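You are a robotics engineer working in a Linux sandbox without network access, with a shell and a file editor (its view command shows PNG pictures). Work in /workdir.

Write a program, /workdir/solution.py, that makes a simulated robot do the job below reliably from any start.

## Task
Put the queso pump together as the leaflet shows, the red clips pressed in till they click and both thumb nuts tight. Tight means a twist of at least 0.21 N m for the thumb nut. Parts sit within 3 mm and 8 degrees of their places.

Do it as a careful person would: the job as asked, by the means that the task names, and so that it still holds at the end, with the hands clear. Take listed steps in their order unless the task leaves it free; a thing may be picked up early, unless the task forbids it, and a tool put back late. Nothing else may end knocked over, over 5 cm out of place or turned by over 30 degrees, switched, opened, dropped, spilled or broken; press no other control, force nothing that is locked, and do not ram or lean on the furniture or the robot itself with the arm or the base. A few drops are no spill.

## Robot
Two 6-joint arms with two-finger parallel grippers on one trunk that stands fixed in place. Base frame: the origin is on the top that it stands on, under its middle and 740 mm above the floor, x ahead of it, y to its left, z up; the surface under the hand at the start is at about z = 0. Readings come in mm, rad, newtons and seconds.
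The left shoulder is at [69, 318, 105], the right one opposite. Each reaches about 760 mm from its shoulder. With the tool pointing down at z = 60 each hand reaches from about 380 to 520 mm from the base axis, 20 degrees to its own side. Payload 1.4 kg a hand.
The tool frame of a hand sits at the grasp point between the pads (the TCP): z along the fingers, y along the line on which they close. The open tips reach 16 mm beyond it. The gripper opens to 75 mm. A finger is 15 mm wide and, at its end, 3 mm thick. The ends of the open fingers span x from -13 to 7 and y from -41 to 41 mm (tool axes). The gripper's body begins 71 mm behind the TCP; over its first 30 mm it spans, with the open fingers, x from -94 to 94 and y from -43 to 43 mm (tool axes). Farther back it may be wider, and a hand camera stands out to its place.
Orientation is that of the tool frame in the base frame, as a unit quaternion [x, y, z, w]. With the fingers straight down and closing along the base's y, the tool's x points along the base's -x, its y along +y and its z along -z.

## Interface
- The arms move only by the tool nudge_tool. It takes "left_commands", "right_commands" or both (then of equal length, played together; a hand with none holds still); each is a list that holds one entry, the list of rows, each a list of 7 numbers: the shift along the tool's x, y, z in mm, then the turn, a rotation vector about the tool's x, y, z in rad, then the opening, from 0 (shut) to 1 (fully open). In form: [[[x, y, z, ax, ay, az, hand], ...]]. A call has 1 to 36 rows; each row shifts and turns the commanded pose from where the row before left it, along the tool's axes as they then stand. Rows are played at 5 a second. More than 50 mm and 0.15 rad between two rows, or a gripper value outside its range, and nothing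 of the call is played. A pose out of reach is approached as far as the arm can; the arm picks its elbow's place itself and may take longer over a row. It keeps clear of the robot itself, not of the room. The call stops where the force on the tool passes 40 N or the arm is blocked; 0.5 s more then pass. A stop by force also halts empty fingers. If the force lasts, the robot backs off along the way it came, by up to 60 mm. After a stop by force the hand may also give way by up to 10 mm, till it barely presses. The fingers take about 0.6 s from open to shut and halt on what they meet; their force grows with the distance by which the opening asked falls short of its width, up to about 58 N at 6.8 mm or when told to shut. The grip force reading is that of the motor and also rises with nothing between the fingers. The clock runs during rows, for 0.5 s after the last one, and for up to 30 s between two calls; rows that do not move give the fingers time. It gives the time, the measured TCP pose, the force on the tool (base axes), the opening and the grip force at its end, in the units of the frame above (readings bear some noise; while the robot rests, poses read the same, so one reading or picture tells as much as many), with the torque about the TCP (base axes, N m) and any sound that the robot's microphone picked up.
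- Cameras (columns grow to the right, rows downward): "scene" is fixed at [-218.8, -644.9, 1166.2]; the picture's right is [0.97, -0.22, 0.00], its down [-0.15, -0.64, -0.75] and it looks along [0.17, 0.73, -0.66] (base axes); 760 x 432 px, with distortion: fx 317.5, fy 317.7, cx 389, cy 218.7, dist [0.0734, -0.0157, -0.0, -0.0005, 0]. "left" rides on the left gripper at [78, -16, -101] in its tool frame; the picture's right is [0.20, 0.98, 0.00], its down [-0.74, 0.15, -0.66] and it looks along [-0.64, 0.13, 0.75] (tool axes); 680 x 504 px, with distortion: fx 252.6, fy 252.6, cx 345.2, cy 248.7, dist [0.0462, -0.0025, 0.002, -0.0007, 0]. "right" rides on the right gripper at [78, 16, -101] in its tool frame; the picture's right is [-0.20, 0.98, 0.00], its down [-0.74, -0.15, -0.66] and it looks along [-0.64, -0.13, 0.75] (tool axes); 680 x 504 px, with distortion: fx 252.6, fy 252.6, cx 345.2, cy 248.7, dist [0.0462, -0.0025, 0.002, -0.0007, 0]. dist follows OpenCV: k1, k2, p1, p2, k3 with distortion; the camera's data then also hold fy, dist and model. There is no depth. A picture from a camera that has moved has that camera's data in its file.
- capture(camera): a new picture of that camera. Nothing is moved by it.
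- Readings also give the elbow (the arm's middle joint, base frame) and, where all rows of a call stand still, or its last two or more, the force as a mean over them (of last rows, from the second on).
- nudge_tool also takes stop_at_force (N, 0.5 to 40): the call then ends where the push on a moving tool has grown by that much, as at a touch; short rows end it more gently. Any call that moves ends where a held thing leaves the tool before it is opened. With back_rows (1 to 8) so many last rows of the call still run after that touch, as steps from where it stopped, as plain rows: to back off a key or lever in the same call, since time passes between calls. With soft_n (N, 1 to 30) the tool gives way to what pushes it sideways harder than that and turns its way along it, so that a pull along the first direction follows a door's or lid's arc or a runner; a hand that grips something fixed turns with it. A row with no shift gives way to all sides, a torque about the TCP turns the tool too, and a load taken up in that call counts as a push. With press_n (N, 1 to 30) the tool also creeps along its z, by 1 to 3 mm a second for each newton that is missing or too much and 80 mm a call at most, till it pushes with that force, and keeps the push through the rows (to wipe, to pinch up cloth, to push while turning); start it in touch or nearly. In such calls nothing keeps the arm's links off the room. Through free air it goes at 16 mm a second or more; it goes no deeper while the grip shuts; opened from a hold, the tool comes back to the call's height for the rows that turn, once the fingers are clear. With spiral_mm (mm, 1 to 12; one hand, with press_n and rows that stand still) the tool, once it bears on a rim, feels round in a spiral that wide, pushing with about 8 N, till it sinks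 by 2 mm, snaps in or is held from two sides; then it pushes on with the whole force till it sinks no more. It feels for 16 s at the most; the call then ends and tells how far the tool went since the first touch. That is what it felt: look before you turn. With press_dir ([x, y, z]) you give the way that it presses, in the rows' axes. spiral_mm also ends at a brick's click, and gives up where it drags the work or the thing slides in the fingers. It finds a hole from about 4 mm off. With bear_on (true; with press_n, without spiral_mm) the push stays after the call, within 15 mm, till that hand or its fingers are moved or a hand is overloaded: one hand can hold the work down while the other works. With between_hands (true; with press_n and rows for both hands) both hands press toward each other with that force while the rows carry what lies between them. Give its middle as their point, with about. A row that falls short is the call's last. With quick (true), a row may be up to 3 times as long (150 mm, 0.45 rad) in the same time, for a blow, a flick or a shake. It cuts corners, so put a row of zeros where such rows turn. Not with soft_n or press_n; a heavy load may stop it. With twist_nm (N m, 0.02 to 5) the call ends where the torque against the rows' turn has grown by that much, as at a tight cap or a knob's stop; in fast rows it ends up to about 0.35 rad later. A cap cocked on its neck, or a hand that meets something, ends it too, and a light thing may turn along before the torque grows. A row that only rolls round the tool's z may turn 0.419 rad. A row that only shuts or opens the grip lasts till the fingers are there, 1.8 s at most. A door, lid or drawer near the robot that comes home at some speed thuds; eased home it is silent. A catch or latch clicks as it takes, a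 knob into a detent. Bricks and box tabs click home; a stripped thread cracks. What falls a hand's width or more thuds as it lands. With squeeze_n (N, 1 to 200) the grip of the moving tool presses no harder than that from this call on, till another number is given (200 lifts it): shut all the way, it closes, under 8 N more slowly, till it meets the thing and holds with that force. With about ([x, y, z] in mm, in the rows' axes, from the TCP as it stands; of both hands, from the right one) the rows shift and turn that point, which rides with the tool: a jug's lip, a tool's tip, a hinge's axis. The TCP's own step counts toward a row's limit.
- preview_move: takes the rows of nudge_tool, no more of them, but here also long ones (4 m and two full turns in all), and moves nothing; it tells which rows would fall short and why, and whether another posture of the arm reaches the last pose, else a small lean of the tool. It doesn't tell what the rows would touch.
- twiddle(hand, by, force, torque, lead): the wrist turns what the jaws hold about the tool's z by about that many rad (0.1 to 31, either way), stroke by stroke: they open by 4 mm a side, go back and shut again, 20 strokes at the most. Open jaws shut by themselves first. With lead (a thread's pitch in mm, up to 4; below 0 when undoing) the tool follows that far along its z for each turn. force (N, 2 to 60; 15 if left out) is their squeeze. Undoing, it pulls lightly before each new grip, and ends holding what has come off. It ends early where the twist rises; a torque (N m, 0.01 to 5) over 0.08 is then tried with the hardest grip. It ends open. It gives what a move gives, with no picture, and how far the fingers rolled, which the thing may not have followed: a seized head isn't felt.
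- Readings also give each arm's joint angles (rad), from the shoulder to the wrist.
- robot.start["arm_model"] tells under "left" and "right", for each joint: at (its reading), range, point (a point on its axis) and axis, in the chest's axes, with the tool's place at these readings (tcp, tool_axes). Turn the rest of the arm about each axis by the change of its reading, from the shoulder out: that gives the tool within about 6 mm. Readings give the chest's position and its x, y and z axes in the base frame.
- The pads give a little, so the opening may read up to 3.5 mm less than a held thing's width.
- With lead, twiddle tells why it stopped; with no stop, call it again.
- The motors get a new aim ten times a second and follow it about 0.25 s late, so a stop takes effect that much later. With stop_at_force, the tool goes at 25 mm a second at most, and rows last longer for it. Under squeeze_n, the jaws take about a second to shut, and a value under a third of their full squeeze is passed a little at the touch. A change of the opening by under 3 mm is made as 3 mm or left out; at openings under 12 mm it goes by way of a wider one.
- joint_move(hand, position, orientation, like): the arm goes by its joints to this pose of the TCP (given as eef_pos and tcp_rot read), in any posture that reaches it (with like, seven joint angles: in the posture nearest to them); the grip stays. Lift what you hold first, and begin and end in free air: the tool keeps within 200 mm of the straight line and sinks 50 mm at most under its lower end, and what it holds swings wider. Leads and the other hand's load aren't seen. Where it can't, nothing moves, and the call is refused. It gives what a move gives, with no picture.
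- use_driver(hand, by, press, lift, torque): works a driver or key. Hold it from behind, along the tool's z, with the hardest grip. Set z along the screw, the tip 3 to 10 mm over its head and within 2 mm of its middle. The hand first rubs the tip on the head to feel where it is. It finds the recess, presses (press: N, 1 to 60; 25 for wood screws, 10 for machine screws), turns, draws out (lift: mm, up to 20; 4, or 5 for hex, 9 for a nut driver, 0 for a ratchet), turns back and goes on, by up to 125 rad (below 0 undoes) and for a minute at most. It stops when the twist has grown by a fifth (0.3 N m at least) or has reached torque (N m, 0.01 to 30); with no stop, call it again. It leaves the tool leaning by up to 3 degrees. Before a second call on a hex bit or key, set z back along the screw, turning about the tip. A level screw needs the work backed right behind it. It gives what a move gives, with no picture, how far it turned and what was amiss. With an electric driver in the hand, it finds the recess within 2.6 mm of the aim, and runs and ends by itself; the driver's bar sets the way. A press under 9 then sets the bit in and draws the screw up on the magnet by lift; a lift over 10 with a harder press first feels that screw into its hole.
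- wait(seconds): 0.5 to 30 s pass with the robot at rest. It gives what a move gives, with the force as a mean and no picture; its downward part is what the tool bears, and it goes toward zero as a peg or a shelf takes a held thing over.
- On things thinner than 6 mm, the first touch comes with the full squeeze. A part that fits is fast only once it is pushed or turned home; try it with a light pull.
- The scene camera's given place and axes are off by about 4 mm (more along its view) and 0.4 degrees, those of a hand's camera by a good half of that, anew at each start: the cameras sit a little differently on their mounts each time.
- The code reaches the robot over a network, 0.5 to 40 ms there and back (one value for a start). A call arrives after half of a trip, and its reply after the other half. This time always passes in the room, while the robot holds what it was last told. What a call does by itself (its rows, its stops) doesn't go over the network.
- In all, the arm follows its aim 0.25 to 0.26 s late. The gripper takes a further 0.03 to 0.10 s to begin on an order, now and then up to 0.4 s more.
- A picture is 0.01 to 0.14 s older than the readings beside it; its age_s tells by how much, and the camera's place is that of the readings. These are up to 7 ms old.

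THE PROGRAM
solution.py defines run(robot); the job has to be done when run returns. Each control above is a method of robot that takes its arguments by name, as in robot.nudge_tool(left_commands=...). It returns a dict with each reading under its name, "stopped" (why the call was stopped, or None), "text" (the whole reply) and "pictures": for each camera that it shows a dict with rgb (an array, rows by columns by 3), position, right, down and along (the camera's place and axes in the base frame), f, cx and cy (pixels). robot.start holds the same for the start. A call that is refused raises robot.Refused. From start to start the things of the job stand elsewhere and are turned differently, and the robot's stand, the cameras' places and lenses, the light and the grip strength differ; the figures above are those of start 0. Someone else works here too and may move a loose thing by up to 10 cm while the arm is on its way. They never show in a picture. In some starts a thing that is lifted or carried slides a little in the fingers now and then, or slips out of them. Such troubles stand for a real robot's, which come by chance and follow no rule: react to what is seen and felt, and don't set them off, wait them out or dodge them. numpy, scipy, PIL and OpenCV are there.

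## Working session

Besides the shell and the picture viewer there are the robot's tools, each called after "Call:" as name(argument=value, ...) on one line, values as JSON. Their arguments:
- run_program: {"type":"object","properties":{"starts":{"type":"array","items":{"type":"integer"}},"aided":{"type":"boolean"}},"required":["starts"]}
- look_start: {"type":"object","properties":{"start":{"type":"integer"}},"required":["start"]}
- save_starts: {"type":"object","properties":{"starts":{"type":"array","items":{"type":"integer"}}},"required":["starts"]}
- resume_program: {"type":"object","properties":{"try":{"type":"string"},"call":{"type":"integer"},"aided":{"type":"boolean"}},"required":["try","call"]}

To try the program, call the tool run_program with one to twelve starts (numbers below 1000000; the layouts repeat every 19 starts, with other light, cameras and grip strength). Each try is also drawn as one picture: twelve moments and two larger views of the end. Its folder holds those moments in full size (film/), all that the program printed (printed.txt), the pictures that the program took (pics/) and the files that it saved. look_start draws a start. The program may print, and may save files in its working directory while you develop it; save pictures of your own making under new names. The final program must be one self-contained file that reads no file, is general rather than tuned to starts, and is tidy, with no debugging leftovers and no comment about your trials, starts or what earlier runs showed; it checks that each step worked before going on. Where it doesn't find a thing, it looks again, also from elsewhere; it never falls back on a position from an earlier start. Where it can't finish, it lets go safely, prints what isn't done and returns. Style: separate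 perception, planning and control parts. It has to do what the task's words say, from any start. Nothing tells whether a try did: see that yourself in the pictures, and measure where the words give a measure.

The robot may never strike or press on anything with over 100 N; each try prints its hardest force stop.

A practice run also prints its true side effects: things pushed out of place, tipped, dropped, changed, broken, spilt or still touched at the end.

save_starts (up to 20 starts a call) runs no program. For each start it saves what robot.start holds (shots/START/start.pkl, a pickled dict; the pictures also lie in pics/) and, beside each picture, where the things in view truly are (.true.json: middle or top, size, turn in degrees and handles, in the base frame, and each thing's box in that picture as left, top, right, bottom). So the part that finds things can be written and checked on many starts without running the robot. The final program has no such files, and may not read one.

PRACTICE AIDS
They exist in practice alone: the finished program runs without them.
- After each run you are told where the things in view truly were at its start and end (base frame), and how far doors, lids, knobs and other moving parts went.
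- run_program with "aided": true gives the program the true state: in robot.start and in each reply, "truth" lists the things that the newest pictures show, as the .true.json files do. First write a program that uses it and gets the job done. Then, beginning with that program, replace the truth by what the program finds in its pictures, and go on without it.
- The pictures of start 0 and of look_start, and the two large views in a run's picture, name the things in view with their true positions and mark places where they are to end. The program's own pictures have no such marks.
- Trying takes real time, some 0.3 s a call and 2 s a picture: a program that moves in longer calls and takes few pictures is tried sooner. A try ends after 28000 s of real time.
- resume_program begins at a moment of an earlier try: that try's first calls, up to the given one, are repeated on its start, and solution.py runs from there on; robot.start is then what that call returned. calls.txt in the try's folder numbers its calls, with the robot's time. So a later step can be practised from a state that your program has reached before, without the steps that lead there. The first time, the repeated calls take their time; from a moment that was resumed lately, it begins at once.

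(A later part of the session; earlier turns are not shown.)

View /workdir/v.png

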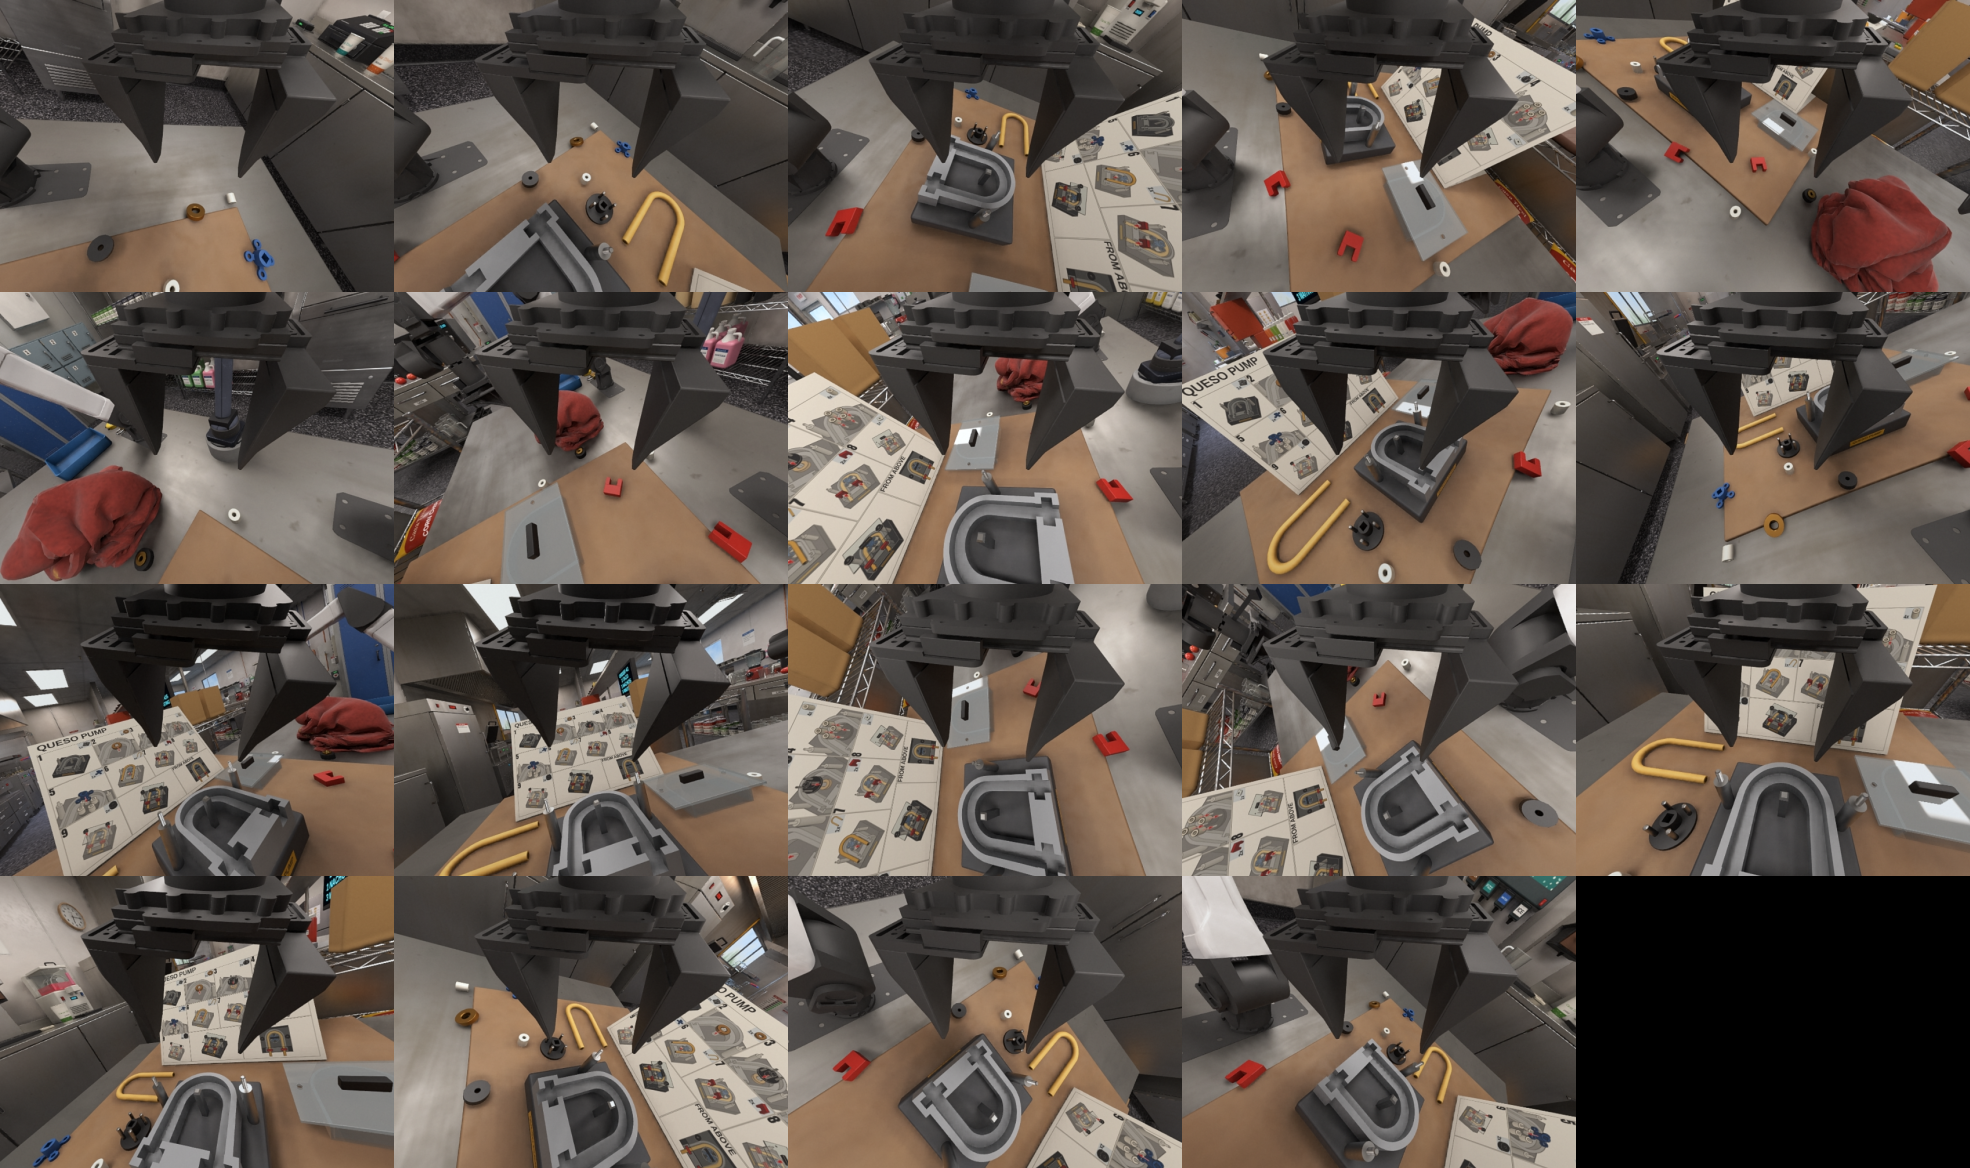

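```bash
cd /workdir && ls -la . src dev && cat build.py && cat src/00_head.py src/10_geometry.py src/20_shapes.py
```

```text
.:
total 3168
drwxr-xr-x  8 agent agent    4096 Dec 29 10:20 .
drwxr-xr-x 22 root  root     4096 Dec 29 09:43 ..
-rw-r--r--  1 agent agent   26968 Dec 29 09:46 all_truth.txt
-rw-r--r--  1 agent agent     494 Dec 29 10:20 build.py
drwxr-xr-x  3 agent agent    4096 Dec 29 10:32 dev
drwxr-xr-x  2 agent agent    4096 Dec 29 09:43 pics
drwxr-xr-x 21 agent agent    4096 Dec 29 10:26 runs
drwxr-xr-x 21 agent agent    4096 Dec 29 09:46 shots
-rw-r--r--  1 agent agent   40000 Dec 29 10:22 solution.py
drwxr-xr-x  2 agent agent    4096 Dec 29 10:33 src
drwxr-xr-x  3 agent agent    4096 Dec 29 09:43 start0
-rw-r--r--  1 agent agent 3135310 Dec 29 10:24 v.png

dev:
total 344
drwxr-xr-x 3 agent agent   4096 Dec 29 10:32 .
drwxr-xr-x 8 agent agent   4096 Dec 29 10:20 ..
drwxr-xr-x 2 agent agent   4096 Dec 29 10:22 __pycache__
-rw-r--r-- 1 agent agent   2840 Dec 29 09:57 arm0.py
-rw-r--r-- 1 agent agent   4788 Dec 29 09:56 ba.py
-rw-r--r-- 1 agent agent   2460 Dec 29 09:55 ba0.py
-rw-r--r-- 1 agent agent   3998 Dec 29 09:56 ba1.py
-rw-r--r-- 1 agent agent   1563 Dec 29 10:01 ba2.py
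-rw-r--r-- 1 agent agent   5632 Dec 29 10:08 ba3.py
-rw-r--r-- 1 agent agent    690 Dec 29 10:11 ba4.py
-rw-r--r-- 1 agent agent   3723 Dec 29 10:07 cal1.py
-rw-r--r-- 1 agent agent  26975 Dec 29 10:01 cal11.pkl
-rw-r--r-- 1 agent agent   2864 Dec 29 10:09 cal2.py
-rw-r--r-- 1 agent agent    851 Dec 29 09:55 cam.py
-rw-r--r-- 1 agent agent   1548 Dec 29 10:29 data.py
-rw-r--r-- 1 agent agent   1350 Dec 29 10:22 fake.py
-rw-r--r-- 1 agent agent   1187 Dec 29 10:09 fing.py
-rw-r--r-- 1 agent agent    839 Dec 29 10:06 fr.py
-rw-r--r-- 1 agent agent   2942 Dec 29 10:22 h_collect.py
-rw-r--r-- 1 agent agent   1794 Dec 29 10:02 kin.py
-rw-r--r-- 1 agent agent   1327 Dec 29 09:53 mont.py
-rw-r--r-- 1 agent agent  59274 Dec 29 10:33 pump.py
-rw-r--r-- 1 agent agent    865 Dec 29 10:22 rec.py
-rw-r--r-- 1 agent agent 149083 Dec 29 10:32 sights.pkl
-rw-r--r-- 1 agent agent   2117 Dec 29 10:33 t_cal.py
-rw-r--r-- 1 agent agent   2545 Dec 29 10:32 t_model.py
-rw-r--r-- 1 agent agent    864 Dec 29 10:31 t_sight.py
-rw-r--r-- 1 agent agent    623 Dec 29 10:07 x11.pkl

src:
total 80
drwxr-xr-x 2 agent agent  4096 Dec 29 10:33 .
drwxr-xr-x 8 agent agent  4096 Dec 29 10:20 ..
-rw-r--r-- 1 agent agent  1054 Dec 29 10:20 00_head.py
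-rw-r--r-- 1 agent agent  2938 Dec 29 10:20 10_geometry.py
-rw-r--r-- 1 agent agent 12186 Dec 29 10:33 20_shapes.py
-rw-r--r-- 1 agent agent  4961 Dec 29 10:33 25_parts.py
-rw-r--r-- 1 agent agent  5630 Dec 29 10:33 30_kinematics.py
-rw-r--r-- 1 agent agent 11504 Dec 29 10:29 40_picture.py
-rw-r--r-- 1 agent agent  7084 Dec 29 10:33 42_housing.py
-rw-r--r-- 1 agent agent  7409 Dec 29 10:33 50_terrain.py
-rw-r--r-- 1 agent agent  6492 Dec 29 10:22 70_control.py
"""joins src/*.py into one program; with a name, appends that development hook"""
import glob,sys
code='\n\n'.join(open(f).read().rstrip()+'\n' for f in sorted(glob.glob('/workdir/src/[0-9]*.py')))
open('/workdir/dev/pump.py','w').write(code)
if len(sys.argv)>1:
    if sys.argv[1]=='final': open('/workdir/solution.py','w').write(code)
    else: open('/workdir/solution.py','w').write("import os\nos.environ['OMP_NUM_THREADS']='1'\n"+code+'\n\n'+open(f'/workdir/dev/{sys.argv[1]}.py').read())
"""Puts the queso pump together with two soft arms and their hand cameras.

Lengths are in mm, angles in rad, and a pose is a 4 x 4 matrix.  The parts of the program:

  Geometry    poses.
  Shapes      the pump's parts, the furniture and the hand, as convex solids with their edges.
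  Kinematics  where an arm truly is, given its readings, and how to get it somewhere.
  Perception  finds things in pictures and fits their edges; calibrates the arms on the housing.
  Planning    chooses grasps, places to turn a part over, views and paths that touch nothing.
  Control     plays paths on the soft joints, grips and presses.
  Job         the leaflet's steps, each one checked before the next.
"""
from dataclasses import dataclass, field
from functools import cached_property, lru_cache

import cv2
import numpy as np
from numpy.linalg import norm
from scipy.spatial import ConvexHull
from scipy.spatial.transform import Rotation

DEG = np.pi / 180


class Setback(Exception):
    """A step did not work out; the message says what was seen or felt."""
# ----------------------------------------------------------------------------------------------
# Geometry
# ----------------------------------------------------------------------------------------------

X, Y, Z = np.eye(3)


def unit(vectors):
    return vectors / np.maximum(norm(vectors, axis=-1, keepdims=True), 1e-9)


def shift(by):
    """The pose, or stack of poses, that only shifts."""
    by = np.asarray(by, float)
    poses = np.tile(np.eye(4), by.shape[:-1] + (1, 1))
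    poses[..., :3, 3] = by
    return poses


def turn(axis, angles=1.0):
    """The pose, or stack of poses, that only turns: by the rotation vectors axis * angles."""
    vectors = np.asarray(axis, float) * np.asarray(angles, float)[..., None]
    poses = shift(np.zeros_like(vectors))
    matrices = Rotation.from_rotvec(vectors.reshape(-1, 3)).as_matrix()
    poses[..., :3, :3] = matrices.reshape(vectors.shape + (3,))
    return poses


def turn_of(poses):
    """The rotation vectors of poses."""
    matrices = poses[..., :3, :3]
    return Rotation.from_matrix(matrices.reshape(-1, 3, 3)).as_rotvec().reshape(matrices.shape[:-1])


def place_of(poses):
    return poses[..., :3, 3]


def tilt_of(poses):
    """How far the z axes of poses lean from straight up."""
    return np.arccos(np.clip(poses[..., 2, 2], -1, 1))


def yaw_of(poses):
    return np.arctan2(poses[..., 1, 0] - poses[..., 0, 1], poses[..., 0, 0] + poses[..., 1, 1])


def inverse(poses):
    return np.linalg.inv(poses)


def apply(poses, points):
    """Points carried by a pose, or by each pose of a stack."""
    points = np.asarray(points, float)
    if points.ndim == 1:
        return poses[..., :3, :3] @ points + place_of(poses)
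    return points @ np.swapaxes(poses[..., :3, :3], -1, -2) + place_of(poses)[..., None, :]


def turn_between(start, end):
    """The shortest turn that takes one direction into another."""
    axis = np.cross(start, end)
    angles = np.arctan2(norm(axis, axis=-1), np.sum(start * end, axis=-1))
    return turn(unit(axis + 1e-7 * Y), angles)


def moved(pose, step, pivot):
    """A pose turned about a point by step[:3] and then shifted by step[3:]."""
    return shift(pivot + step[3:]) @ turn(step[:3]) @ shift(-pivot) @ pose


def step_between(start, end, point):
    """The turn between two poses and the shift of a point that rides with them."""
    return np.concatenate([turn_of(end @ inverse(start)),
                           apply(end, point) - apply(start, point)], axis=-1)


def ring(radius, angles, centre=(0, 0)):
    return np.asarray(centre) + radius * np.c_[np.cos(angles), np.sin(angles)]


def around(count):
    """Angles spread evenly over a full turn."""
    return np.arange(count) * 2 * np.pi / count


def lifted(outline, z):
    return np.c_[np.asarray(outline, float), np.full(len(outline), float(z))]


def rectangle(x0, x1, y0, y1):
    return np.array([(x0, y0), (x1, y0), (x1, y1), (x0, y1)], float)
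# ----------------------------------------------------------------------------------------------
# Shapes
# ----------------------------------------------------------------------------------------------

class Body:
    """A rigid thing: a union of convex solids, and the lines that a camera sees of it."""

    def __init__(self, spacing=2.5):
        self.spacing = spacing
        self.solids = []
        self.lines = []

    def solid(self, *corners):
        self.solids.append(np.vstack(corners))

    def line(self, start, end, radius=0.0):
        """A sharp edge or, with a radius, the two flanks of a rod with this axis."""
        start, end = np.asarray(start, float), np.asarray(end, float)
        count = max(1, round(norm(end - start) / self.spacing))
        for part in (np.arange(count) + 0.5) / count:
            for flank in {radius, -radius}:
                self.lines.append([*(start + part * (end - start)), *(end - start) / count, flank])

    def outline(self, corners, z, closed=True):
        corners = lifted(corners, z)
        for start, end in zip(corners, np.roll(corners, -1, 0)[:None if closed else -1]):
            self.line(start, end)

    def arc(self, radius, z, centre=(0, 0), span=2 * np.pi, thickness=0.0):
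        """A round edge, or the flanks of a bent rod; its middle lies toward +x."""
        count = max(8, round(radius * span / self.spacing))
        for angle in ((np.arange(count) + 0.5) / count - 0.5) * span:
            along = np.array([-np.sin(angle), np.cos(angle), 0]) * radius * span / count
            for flank in {thickness, -thickness}:
                self.lines.append([*ring(radius, [angle], centre)[0], z, *along, flank])

    def block(self, corners, z0, z1):
        """A prism whose edges are not drawn."""
        self.solid(lifted(corners, z0), lifted(corners, z1))

    def prism(self, corners, z0, z1):
        self.block(corners, z0, z1)
        self.outline(corners, z0)
        self.outline(corners, z1)
        for corner in corners:
            self.line((*corner, z0), (*corner, z1))

    def cylinder(self, radius, z0, z1, centre=(0, 0), bore=None):
        self.block(ring(radius, around(12 if radius < 9 else 20), centre), z0, z1)
        self.line((*centre, z0), (*centre, z1), radius)
        for z in (z0, z1):
            self.arc(radius, z, centre)
            if bore:
                self.arc(bore, z, centre)

    @cached_property
    def corners(self):
        return np.vstack(self.solids)

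    @cached_property
    def middle(self):
        return (self.corners.min(0) + self.corners.max(0)) / 2

    @cached_property
    def radius(self):
        return norm(self.corners - self.middle, axis=1).max()

    @cached_property
    def samples(self):
        return np.array(self.lines)

    @cached_property
    def faces(self):
        """The planes of all solids, and the index at which each solid's planes begin."""
        planes = [np.unique(ConvexHull(s).equations.round(3), axis=0) for s in self.solids]
        return np.vstack(planes).astype('f4'), np.cumsum([0] + [len(p) for p in planes[:-1]])

    def hides(self, points, eye, grown=-0.35):
        """For each point, whether the body stands between it and the eye."""
        planes, firsts = self.faces
        at_point = points.astype('f4') @ planes[:, :3].T + (planes[:, 3] - grown)
        at_eye = planes[:, :3] @ eye.astype('f4') + (planes[:, 3] - grown)
        crossing = at_point / (at_point - at_eye + 1e-9)
        enters = np.where(at_point > 0, np.where(at_eye > 0, 2, crossing), 0)
        leaves = np.where(at_eye > 0, crossing, 1)
        return (np.maximum.reduceat(enters, firsts, 1) < np.minimum.reduceat(leaves, firsts, 1)).any(1)

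    def edges(self, eye):
        """Points on the edges that show from an eye, and the piece of edge each stands for."""
        points, pieces, flank = self.samples[:, :3], self.samples[:, 3:6], self.samples[:, 6:]
        along = unit(pieces)
        toward = eye - points
        toward -= along * np.sum(toward * along, 1, keepdims=True)
        sine = np.clip(flank / (norm(toward, axis=1, keepdims=True) + 1e-6), -1, 1)
        toward = unit(toward)
        points = points + flank * (sine * toward + np.sqrt(1 - sine ** 2) * np.cross(along, toward))
        shown = ~self.hides(points, eye)
        return points[shown], pieces[shown]

    def skin(self, spacing):
        """Points spread over the surface."""
        points = []
        for corners in self.solids:
            for a, b, c in corners[ConvexHull(corners).simplices]:
                steps = np.linspace(0, 1, 2 + int(2 * max(norm(b - a), norm(c - a)) / spacing))
                s, t = (grid.ravel() for grid in np.meshgrid(steps, steps))
                inside = s + t <= 1.0001
                points.append(a + np.outer(s[inside], b - a) + np.outer(t[inside], c - a))
        points = np.vstack([self.corners] + points)
        return points[np.unique(np.floor(points / spacing), axis=0, return_index=True)[1]]


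# The housing's frame lies at the foot of the shaft, with x toward the round end of the race.
FLOOR, LEDGE, RACE_TOP, SHAFT_TOP, POST_TOP, STUD_TOP = 40.0, 58.0, 74.0, 89.3, 98.0, 116.0
CAVITY, RACE_INSIDE, RACE_OUTSIDE = 32.3, 47.65, 56.2
TUBE_BEND, TUBE_LEG = 39.5, 117.5
SLOT_X, POST_Y = -78.0, 72.0
PINS = rectangle(-15, 15, -15, 15)
BOARD_TOP = 12.0


def housing_body():
    body = Body(spacing=3.0)
    front, back, width = -92.15, -63.8, 62.1
    slot0, slot1, channel0, channel1, notch0, notch1 = -84.45, -71.65, 31.85, 47.2, 23.1, 55.9
    body.block(rectangle(-95, 71, -85.5, 85.5), 0, FLOOR - 1.5)
    body.block(rectangle(-93.5, 69.5, -84, 84), 0, FLOOR)
    body.block(rectangle(front, back, -width, width), FLOOR, LEDGE)
    bend = np.linspace(-np.pi / 2, np.pi / 2, 11)
    for inner, outer, top in ((CAVITY, RACE_OUTSIDE, LEDGE), (RACE_INSIDE, RACE_OUTSIDE, RACE_TOP)):
        for angles in zip(bend, bend[1:]):
            body.block(np.vstack([ring(inner + 0.3, angles), ring(outer, angles)]), FLOOR, top)
        for side in (1, -1):
            body.block(rectangle(back - 1, 1, side * inner, side * outer), FLOOR, top)
    body.block(rectangle(front, back, -notch0, notch0), LEDGE - 1, RACE_TOP)
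    for x0, x1 in ((front, slot0), (slot1, back)):
        body.block(rectangle(x0, x1, -channel0, channel0), LEDGE - 1, RACE_TOP)
        for side in (1, -1):
            body.block(rectangle(x0, x1, side * channel1, side * width), LEDGE - 1, RACE_TOP)
    for side in (1, -1):
        mirror = np.array([1, side])
        body.block(rectangle(front, back, notch1, width) * mirror, LEDGE - 1, RACE_TOP)
        wall = [(0, RACE_OUTSIDE), (back, RACE_OUTSIDE), (back, width), (front, width),
                (front, channel1), (slot0, channel1), (slot0, notch1), (slot1, notch1),
                (slot1, RACE_INSIDE), (0, RACE_INSIDE)]
        island = [(front, 0), (front, channel0), (slot0, channel0), (slot0, notch0), (slot1, notch0),
                  (slot1, channel0), (back, channel0), (back, 0)]
        body.outline(wall * mirror, RACE_TOP, closed=False)
        body.outline(island * mirror, RACE_TOP, closed=False)
        body.line((back, side * CAVITY, LEDGE), (0, side * CAVITY, LEDGE))
        body.line((front, side * channel0, LEDGE), (front, side * channel1, LEDGE))
        for x in (front, back):
            body.line((x, side * width, FLOOR), (x, side * width, RACE_TOP))
        body.cylinder(8, FLOOR, POST_TOP, (0, side * POST_Y))
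        body.cylinder(2.55, POST_TOP, STUD_TOP, (0, side * POST_Y))
    for radius, z in ((RACE_OUTSIDE, RACE_TOP), (RACE_INSIDE, RACE_TOP), (CAVITY, LEDGE)):
        body.arc(radius, z, span=np.pi)
    return body


def shaft_body():
    body = Body(spacing=1.8)
    body.prism(rectangle(-5, 5, -5, 5), FLOOR, SHAFT_TOP - 3)
    body.prism(rectangle(-3.5, 3.5, -3.5, 3.5), SHAFT_TOP - 0.8, SHAFT_TOP)
    return body


def ring_body(radius, bore, height):
    body = Body(spacing=1.8)
    body.cylinder(radius, 0, height, bore=bore)
    return body


def rotor_body():
    body = Body(spacing=2.2)
    body.cylinder(29, 0, 4)
    body.cylinder(10.3, 4, 16)
    body.outline(rectangle(-5.6, 5.6, -5.6, 5.6), 16)
    for pin in PINS:
        body.block(ring(2.75, around(8), pin), 4, 32)
        body.line((*pin, 4), (*pin, 31), 2.75)
        body.arc(1.6, 33.7, pin)
    return body


def retainer_body():
    body = Body(spacing=2.0)
    body.cylinder(11.5, 0, 20)
    for z in (0, 20):
        body.outline(rectangle(-5.3, 5.3, -5.3, 5.3), z)
    for pin in PINS:
        body.cylinder(7.5, 0, 5.6, pin, bore=3.4)
        spoke = apply(turn(Z, np.arctan2(pin[1], pin[0])), lifted(rectangle(9, 17, -4.2, 4.2), 0))
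        body.prism(spoke[:, :2], 0, 5.6)
    return body


def tube_body():
    body = Body(spacing=4.0)
    section = ring(7, around(8), (TUBE_BEND, 7))
    section = np.c_[section[:, 0], np.zeros(8), section[:, 1]]
    sections = apply(turn(Z, np.linspace(-np.pi / 2, np.pi / 2, 9)), section)
    sections = [sections[0] - TUBE_LEG * X, *sections, sections[-1] - TUBE_LEG * X]
    for pair in zip(sections, sections[1:]):
        body.solid(*pair)
    body.arc(TUBE_BEND, 7, span=np.pi, thickness=7)
    for y in (TUBE_BEND, -TUBE_BEND):
        body.line((-TUBE_LEG, y, 7), (0, y, 7), 7)
        rim = np.c_[np.full(10, -TUBE_LEG), ring(7.1, around(10), (y, 7))]
        for pair in zip(rim, np.roll(rim, 1, 0)):
            body.line(*pair)
    return body


def clip_body():
    """Stands on its legs, which lie apart along y."""
    body = Body(spacing=2.0)
    body.block(rectangle(-6, 6, -16, 16), 15, 33)
    half = np.array([(16, 33), (16, 1.5), (14.5, 0), (8, 0), (8, 15)])
    profile = np.vstack([half, half[::-1] * (-1, 1)])
    for side in (1, -1):
        leg = np.vstack([half * (side, 1), [(side * 8, 33)]])
        body.solid(*(np.c_[np.full(len(leg), x), leg] for x in (-6, 6)))
    for start, end in zip(profile, np.roll(profile, -1, 0)):
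        body.line((-6, *start), (6, *start))
        for x in (-6, 6):
            body.line((x, *start), (x, *end))
    return body


def cover_body():
    body = Body(spacing=3.5)
    body.prism(rectangle(-60, 60, -86, 86), 24, 28)
    body.prism(rectangle(-5.4, 5.4, -23.4, 23.4), 28, 46)
    bend = ring(56, np.linspace(-np.pi / 2, np.pi / 2, 9))
    body.block(np.vstack([bend, [(-60, 56), (-60, -56)]]), 0, 24)
    for y in (POST_Y, -POST_Y):
        body.arc(3.75, 28, (0, y))
    return body


def nut_body():
    """Stands on its collar."""
    body = Body(spacing=1.8)
    body.cylinder(15, 5, 18, bore=3.2)
    body.cylinder(8, 0, 5, bore=3.2)
    return body


def board_body():
    body = Body(spacing=12.0)
    body.prism(rectangle(-270, 270, -330, 330), 0, BOARD_TOP)
    return body


def leaflet_body():
    """The leaflet on its stand: a wedge with the frame at the middle of its lower front edge."""
    body = Body(spacing=12.0)
    face = np.array([(0, -210, 0), (0, 210, 0), (193, 210, 265), (193, -210, 265)])
    body.solid(face, face * (1, 1, 0))
    for pair in zip(face, np.roll(face, 1, 0)):
        body.line(*pair)
    return body


HOUSING, SHAFT, BOARD, LEAFLET = housing_body(), shaft_body(), board_body(), leaflet_body()

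FULL_OPENING = 75.0
FINGERTIP = np.array([-1.0, 0.0, 16.0])
# A finger's sections in the tool frame: z, least and greatest x, thickness.
FINGER = ((16, -7, 5, 3), (0, -15, 7.5, 5.5), (-12, -21, 9, 8), (-30, -34, 10, 16.5),
          (-50, -48, 10, 27), (-62, -66, 10, 29))


def fingers_body(opening, sections=FINGER):
    body = Body()
    for side in (1, -1):
        cuts = [lifted(rectangle(x0, x1, side * opening / 2, side * (opening / 2 + thick)), z)
                for z, x0, x1, thick in sections]
        for pair in zip(cuts, cuts[1:]):
            body.solid(*pair)
    return body


@lru_cache(maxsize=None)
def hand_body(opening, sections=FINGER):
    """The fingers, their slides and the gripper's body."""
    body = fingers_body(opening, sections)
    body.block(rectangle(-92, 10, -opening / 2 - 29, opening / 2 + 29), -71, -62)
    body.block(rectangle(-94, 6, -45, 45), -105, -71)
    body.block(ring(33, around(12), (-44, 0)), -195, -105)
    return body
```

```bash
cd /workdir && cat src/25_parts.py src/30_kinematics.py
```

```text
# ----------------------------------------------------------------------------------------------
# The pump's parts: how each can lie, where it is held and where it goes
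# ----------------------------------------------------------------------------------------------

DOWN = turn(Y, np.pi)


@dataclass
class Grasp:
    """A pose of the tool in a part's frame, the width held and what it costs to choose it."""
    pose: np.ndarray
    width: float
    cost: float


def grasps(spot, width, leans, beyond, yaw=0.0, cost=0.0):
    """Grasps whose fingers close on a spot along y, turned by yaw, and lean about that line.

    The fingertips reach past the spot by one of the lengths in beyond, the first being best.
    """
    return [Grasp(shift(spot) @ turn(Z, yaw * DEG) @ turn(Y, lean * DEG) @ DOWN @ shift(reach * Z - FINGERTIP),
                  width, cost + 0.25 * rank)
            for lean in leans for rank, reach in enumerate(beyond)]


@dataclass(eq=False)
class Kind:
    """A kind of part.  Its frame lies at the middle of its underside as it is put in."""
    name: str
    colour: str
    body: Body
    seats: np.ndarray                # its poses in the housing's frame
    entry: float                     # how far above its seat it first meets what guides it
    grasps: list
    alike: int = 1                   # in how many turns about its z it is the same; 0: in all
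    reversible: bool = False         # whether it may go in either way up
    rests: tuple = (np.eye(4),)      # the ways in which it can lie on a level top
    squeeze: float = 30.0

    @cached_property
    def symmetries(self):
        turns = turn(Z, around(self.alike or 24))
        over = shift(self.body.middle) @ turn(Y, np.pi) @ shift(-self.body.middle)
        return np.vstack([turns, over @ turns]) if self.reversible else turns

    @cached_property
    def skin(self):
        return self.body.skin(6.0)

    def laid(self, turns, centre, height):
        """Poses with these turns, the part's middle over a centre and its lowest point at a height."""
        poses = turns @ shift(-self.body.middle)
        lowest = apply(poses, self.body.corners)[..., 2].min(-1)
        return shift(np.multiply.outer(height - lowest, Z) + (*centre[:2], 0)) @ poses

    def lying(self, step):
        """All the turns in which the part can rest, a step of yaw apart."""
        turns = []
        for rest in self.rests:
            alike = self.alike if abs(rest[2, 2]) > 0.5 else 2 if self.reversible else 1
            turns.append(turn(Z, np.arange(0, 2 * np.pi / alike - 1e-6, step) if alike else np.zeros(1)) @ rest)
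        return np.vstack(turns)

    def tidied(self, pose):
        """The same pose, with a round part spun so that its y is level."""
        if self.alike or abs(pose[2, 2]) > 0.9995:
            return pose
        return pose @ turn(Z, np.arctan2(-pose[2, 1], -pose[2, 0]))


def seats_at(height, places=((0, 0),)):
    return shift(lifted(places, height))


ON_SIDE, UPSIDE_DOWN = turn(Y, np.pi / 2), turn(Y, np.pi)
SLIGHT, ALL_ROUND = range(-40, 41, 10), range(-180, 180, 10)

BUSH = Kind('bush', 'bronze', ring_body(17.5, 8.3, 9), seats_at(FLOOR), SHAFT_TOP - FLOOR,
            grasps((0, 0, 4.5), 35, SLIGHT, (3, 1.5, 0, -1.5)), alike=0, reversible=True)
ROTOR = Kind('rotor', 'black', rotor_body(), seats_at(49), SHAFT_TOP - 49,
             grasps((0, 0, 23), 48, SLIGHT, (6, 2), yaw=45), alike=4)
ROLLER = Kind('roller', 'white', ring_body(9.7, 3.25, 20), seats_at(53, PINS), 30,
              grasps((0, 0, 13), 19.4, range(-140, 141, 10), (4.5, 2.5)), alike=0, reversible=True,
              rests=(np.eye(4), ON_SIDE))
RETAINER = Kind('retainer', 'blue', retainer_body(), seats_at(73), SHAFT_TOP - 73,
                [grasp for yaw in range(0, 90, 15) for grasp in grasps((0, 0, 15), 23, SLIGHT, (4,), yaw)], alike=4)
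TUBE = Kind('tube', 'yellow', tube_body(), seats_at(LEDGE), RACE_TOP - LEDGE,
            [grasp for y in (TUBE_BEND, -TUBE_BEND) for yaw in (0, 180) for x in (-108, -111)
             for grasp in grasps((x, y, 7), 14, SLIGHT, (4.5, 3), yaw)])
CLIP = Kind('clip', 'red', clip_body(), seats_at(LEDGE, [(SLOT_X, TUBE_BEND), (SLOT_X, -TUBE_BEND)]), RACE_TOP - LEDGE,
            grasps((0, 0, 27), 32, ALL_ROUND, (4, 2)) + grasps((0, 0, 27), 12, ALL_ROUND, (4,), yaw=90), alike=2,
            rests=(np.eye(4), ON_SIDE, UPSIDE_DOWN, turn(X, np.pi / 2)))
COVER = Kind('cover', 'black', cover_body(), seats_at(RACE_TOP), STUD_TOP - POST_TOP,
             [grasp for yaw, width in ((0, 46.8), (90, 10.8), (180, 46.8), (270, 10.8))
              for grasp in grasps((0, 0, 38), width, SLIGHT, (5,), yaw)], squeeze=45.0)
NUT = Kind('nut', 'black', nut_body(), seats_at(POST_TOP + 4, [(0, POST_Y), (0, -POST_Y)]), STUD_TOP - POST_TOP - 4,
           grasps((0, 0, 11.5), 30, ALL_ROUND, (4.5, 2.5)), alike=0, rests=(np.eye(4), ON_SIDE, UPSIDE_DOWN))
STEPS = (BUSH, ROTOR, ROLLER, RETAINER, TUBE, CLIP, COVER, NUT)
# ----------------------------------------------------------------------------------------------
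# Kinematics
# ----------------------------------------------------------------------------------------------

# An arm with its upper arm upright and the tool straight ahead: each joint's axis and its
# place from the joint before.  All angles in this program count from that posture.
AXES = (Z, Y, Y, Y, Z, X)
LINKS = np.array([(0, 0, 0), (20, 0, 105), (0, 0, 264), (245, 0, 60), (74, 0, 0), (0, 0, 0)], float)
TOOL = shift((166.3, 0, -44)) @ turn(Y, np.pi / 2)
UPRIGHT_READING = np.array([0, 0, np.pi / 2, 0, np.pi / 2, 0])
READ_JOINTS = [0, 1, 3, 4, 5, 6]
MIRROR = {'left': np.array([-1, 1, 1, 1, 1, -1]), 'right': np.array([1, 1, 1, 1, -1, 1])}
FOOT = {'left': np.array([60.0, 300.0, 0.0]), 'right': np.array([60.0, -300.0, 0.0])}
# The weight of each link in N, and its middle in that link's frame.
WEIGHTS = ((1, 14.4, (0, 0, 132)), (2, 9.6, (122, 0, 30)), (3, 4.6, (37, 0, 20)),
           (4, 3.9, (35, 0, 0)), (5, 6.9, (66, 0, 0)))
STIFFNESS = np.array([80.0, 80.0, 80.0, 10.0, 10.0, 10.0])


def link_frames(joints):
    """The frames of the six links and of the tool, from the arm's foot."""
    frames, frame = [], np.eye(4)
    for index, (axis, link) in enumerate(zip(AXES, LINKS)):
        frame = frame @ shift(link) @ turn(axis, joints[..., index])
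        frames.append(frame)
    return frames + [frame @ TOOL]


def joints_for(tools):
    """The angles that put the tool at poses taken from the arm's foot; NaN where too far."""
    hands = tools @ inverse(TOOL)
    x, y, z = np.moveaxis(place_of(hands), -1, 0)
    swing = np.arctan2(y, x)
    wrist = turn(Z, -swing) @ hands
    pitch = np.arctan2(-wrist[..., 2, 0], wrist[..., 0, 0]) % (2 * np.pi)
    pitch = np.where(pitch > 1.25 * np.pi, pitch - 2 * np.pi, pitch)
    out = np.hypot(x, y) - LINKS[1, 0] - LINKS[4, 0] * np.cos(pitch)
    up = z - LINKS[1, 2] + LINKS[4, 0] * np.sin(pitch)
    upper, fore, span = norm(LINKS[2]), norm(LINKS[3]), np.hypot(out, up)
    with np.errstate(invalid='ignore'):
        shoulder = np.arctan2(out, up) - np.arccos((upper ** 2 + span ** 2 - fore ** 2) / (2 * upper * span))
        elbow = np.arccos((span ** 2 - upper ** 2 - fore ** 2) / (2 * upper * fore))
    elbow = elbow - np.arctan2(LINKS[3, 0], LINKS[3, 2])
    return np.stack([swing, shoulder, elbow, pitch - shoulder - elbow,
                     np.arcsin(np.clip(wrist[..., 1, 0], -1, 1)),
                     np.arctan2(-wrist[..., 1, 2], wrist[..., 1, 1])], axis=-1)


def jacobian(joints):
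    """How the tool turns (rows 0 to 2) and shifts (rows 3 to 5) with each joint."""
    frames = link_frames(joints)
    axes = np.array([frame[:3, :3] @ axis for frame, axis in zip(frames, AXES)])
    return np.c_[axes, np.cross(axes, place_of(frames[6]) - place_of(np.array(frames[:6])))].T


def gravity_torques(joints):
    """What the arm's own weight puts on each joint, in N m."""
    frames = link_frames(joints)
    torques = np.zeros(np.shape(joints))
    for link, weight, middle in WEIGHTS:
        for index in range(1, link + 1):
            lever = apply(frames[link], middle) - place_of(frames[index])
            axis = frames[index][..., :3, :3] @ AXES[index]
            torques[..., index] += np.sum(np.cross(lever, -weight * Z) * axis, -1) / 1000
    return torques


class ArmModel:
    """One arm, with the errors that lie between its motors' readings and its true pose.

    The errors come six at a time: the joints' zeros, the turn and shift of the arm's foot,
    those of the camera's mount, the joints' give in rad per N m, and their play.
    """

    GIVE = np.array([0, 0.6, 0.5, 4, 3, 3]) * 1e-3
    PLAY = np.array([0.15, 0.15, 0.15, 0.15, 0.11, 0.07]) * DEG
    USUAL = np.r_[np.zeros(18), GIVE, PLAY]
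    SPREAD = np.r_[np.array([1, 1, 1, 3, 3, 3, 1, 1, 0.1]) * DEG, 12, 6, 5,
                   np.full(3, 0.3 * DEG), np.full(3, 2.0), GIVE / 2 + 1e-5, PLAY / 2]

    def __init__(self, side, ranges, mount):
        self.side, self.mount = side, mount
        limits = (np.array(ranges)[READ_JOINTS].T - UPRIGHT_READING) * MIRROR[side]
        self.low, self.high = limits.min(0), limits.max(0)
        self.errors = self.USUAL.copy()

    @property
    def foot(self):
        return shift(FOOT[self.side] + self.errors[9:12]) @ turn(self.errors[6:9])

    @property
    def camera(self):
        """The camera's pose in the tool frame."""
        return moved(self.mount, self.errors[12:18], place_of(self.mount))

    def slip(self, joints, heading):
        """True angles less read ones, after the motors last went the way of heading (-1 to 1)."""
        load = gravity_torques(joints)
        slack = np.clip(load / 0.05 - heading, -1, 1)
        return self.errors[:6] + self.errors[18:24] * load + self.errors[24:] * slack

    def tool(self, joints):
        return self.foot @ link_frames(joints)[6]

    def solve(self, tools):
        return joints_for(inverse(self.foot) @ tools)

    def room(self, joints):
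        """How far true angles stay from the nearest limit; below zero if out of reach."""
        zero = self.errors[:6]
        room = np.minimum(joints - self.low - np.maximum(zero, 0), self.high + np.minimum(zero, 0) - joints)
        return np.nan_to_num(room.min(-1), nan=-1.0)

    def raised(self, joints, height):
        """The posture with the tool higher by so much and the wrist's joints as they were."""
        joints = joints.copy()
        for _ in range(4):
            joints[1:3] += np.linalg.lstsq(jacobian(joints)[3:, 1:3], height / 4 * Z, rcond=None)[0]
        return joints
```

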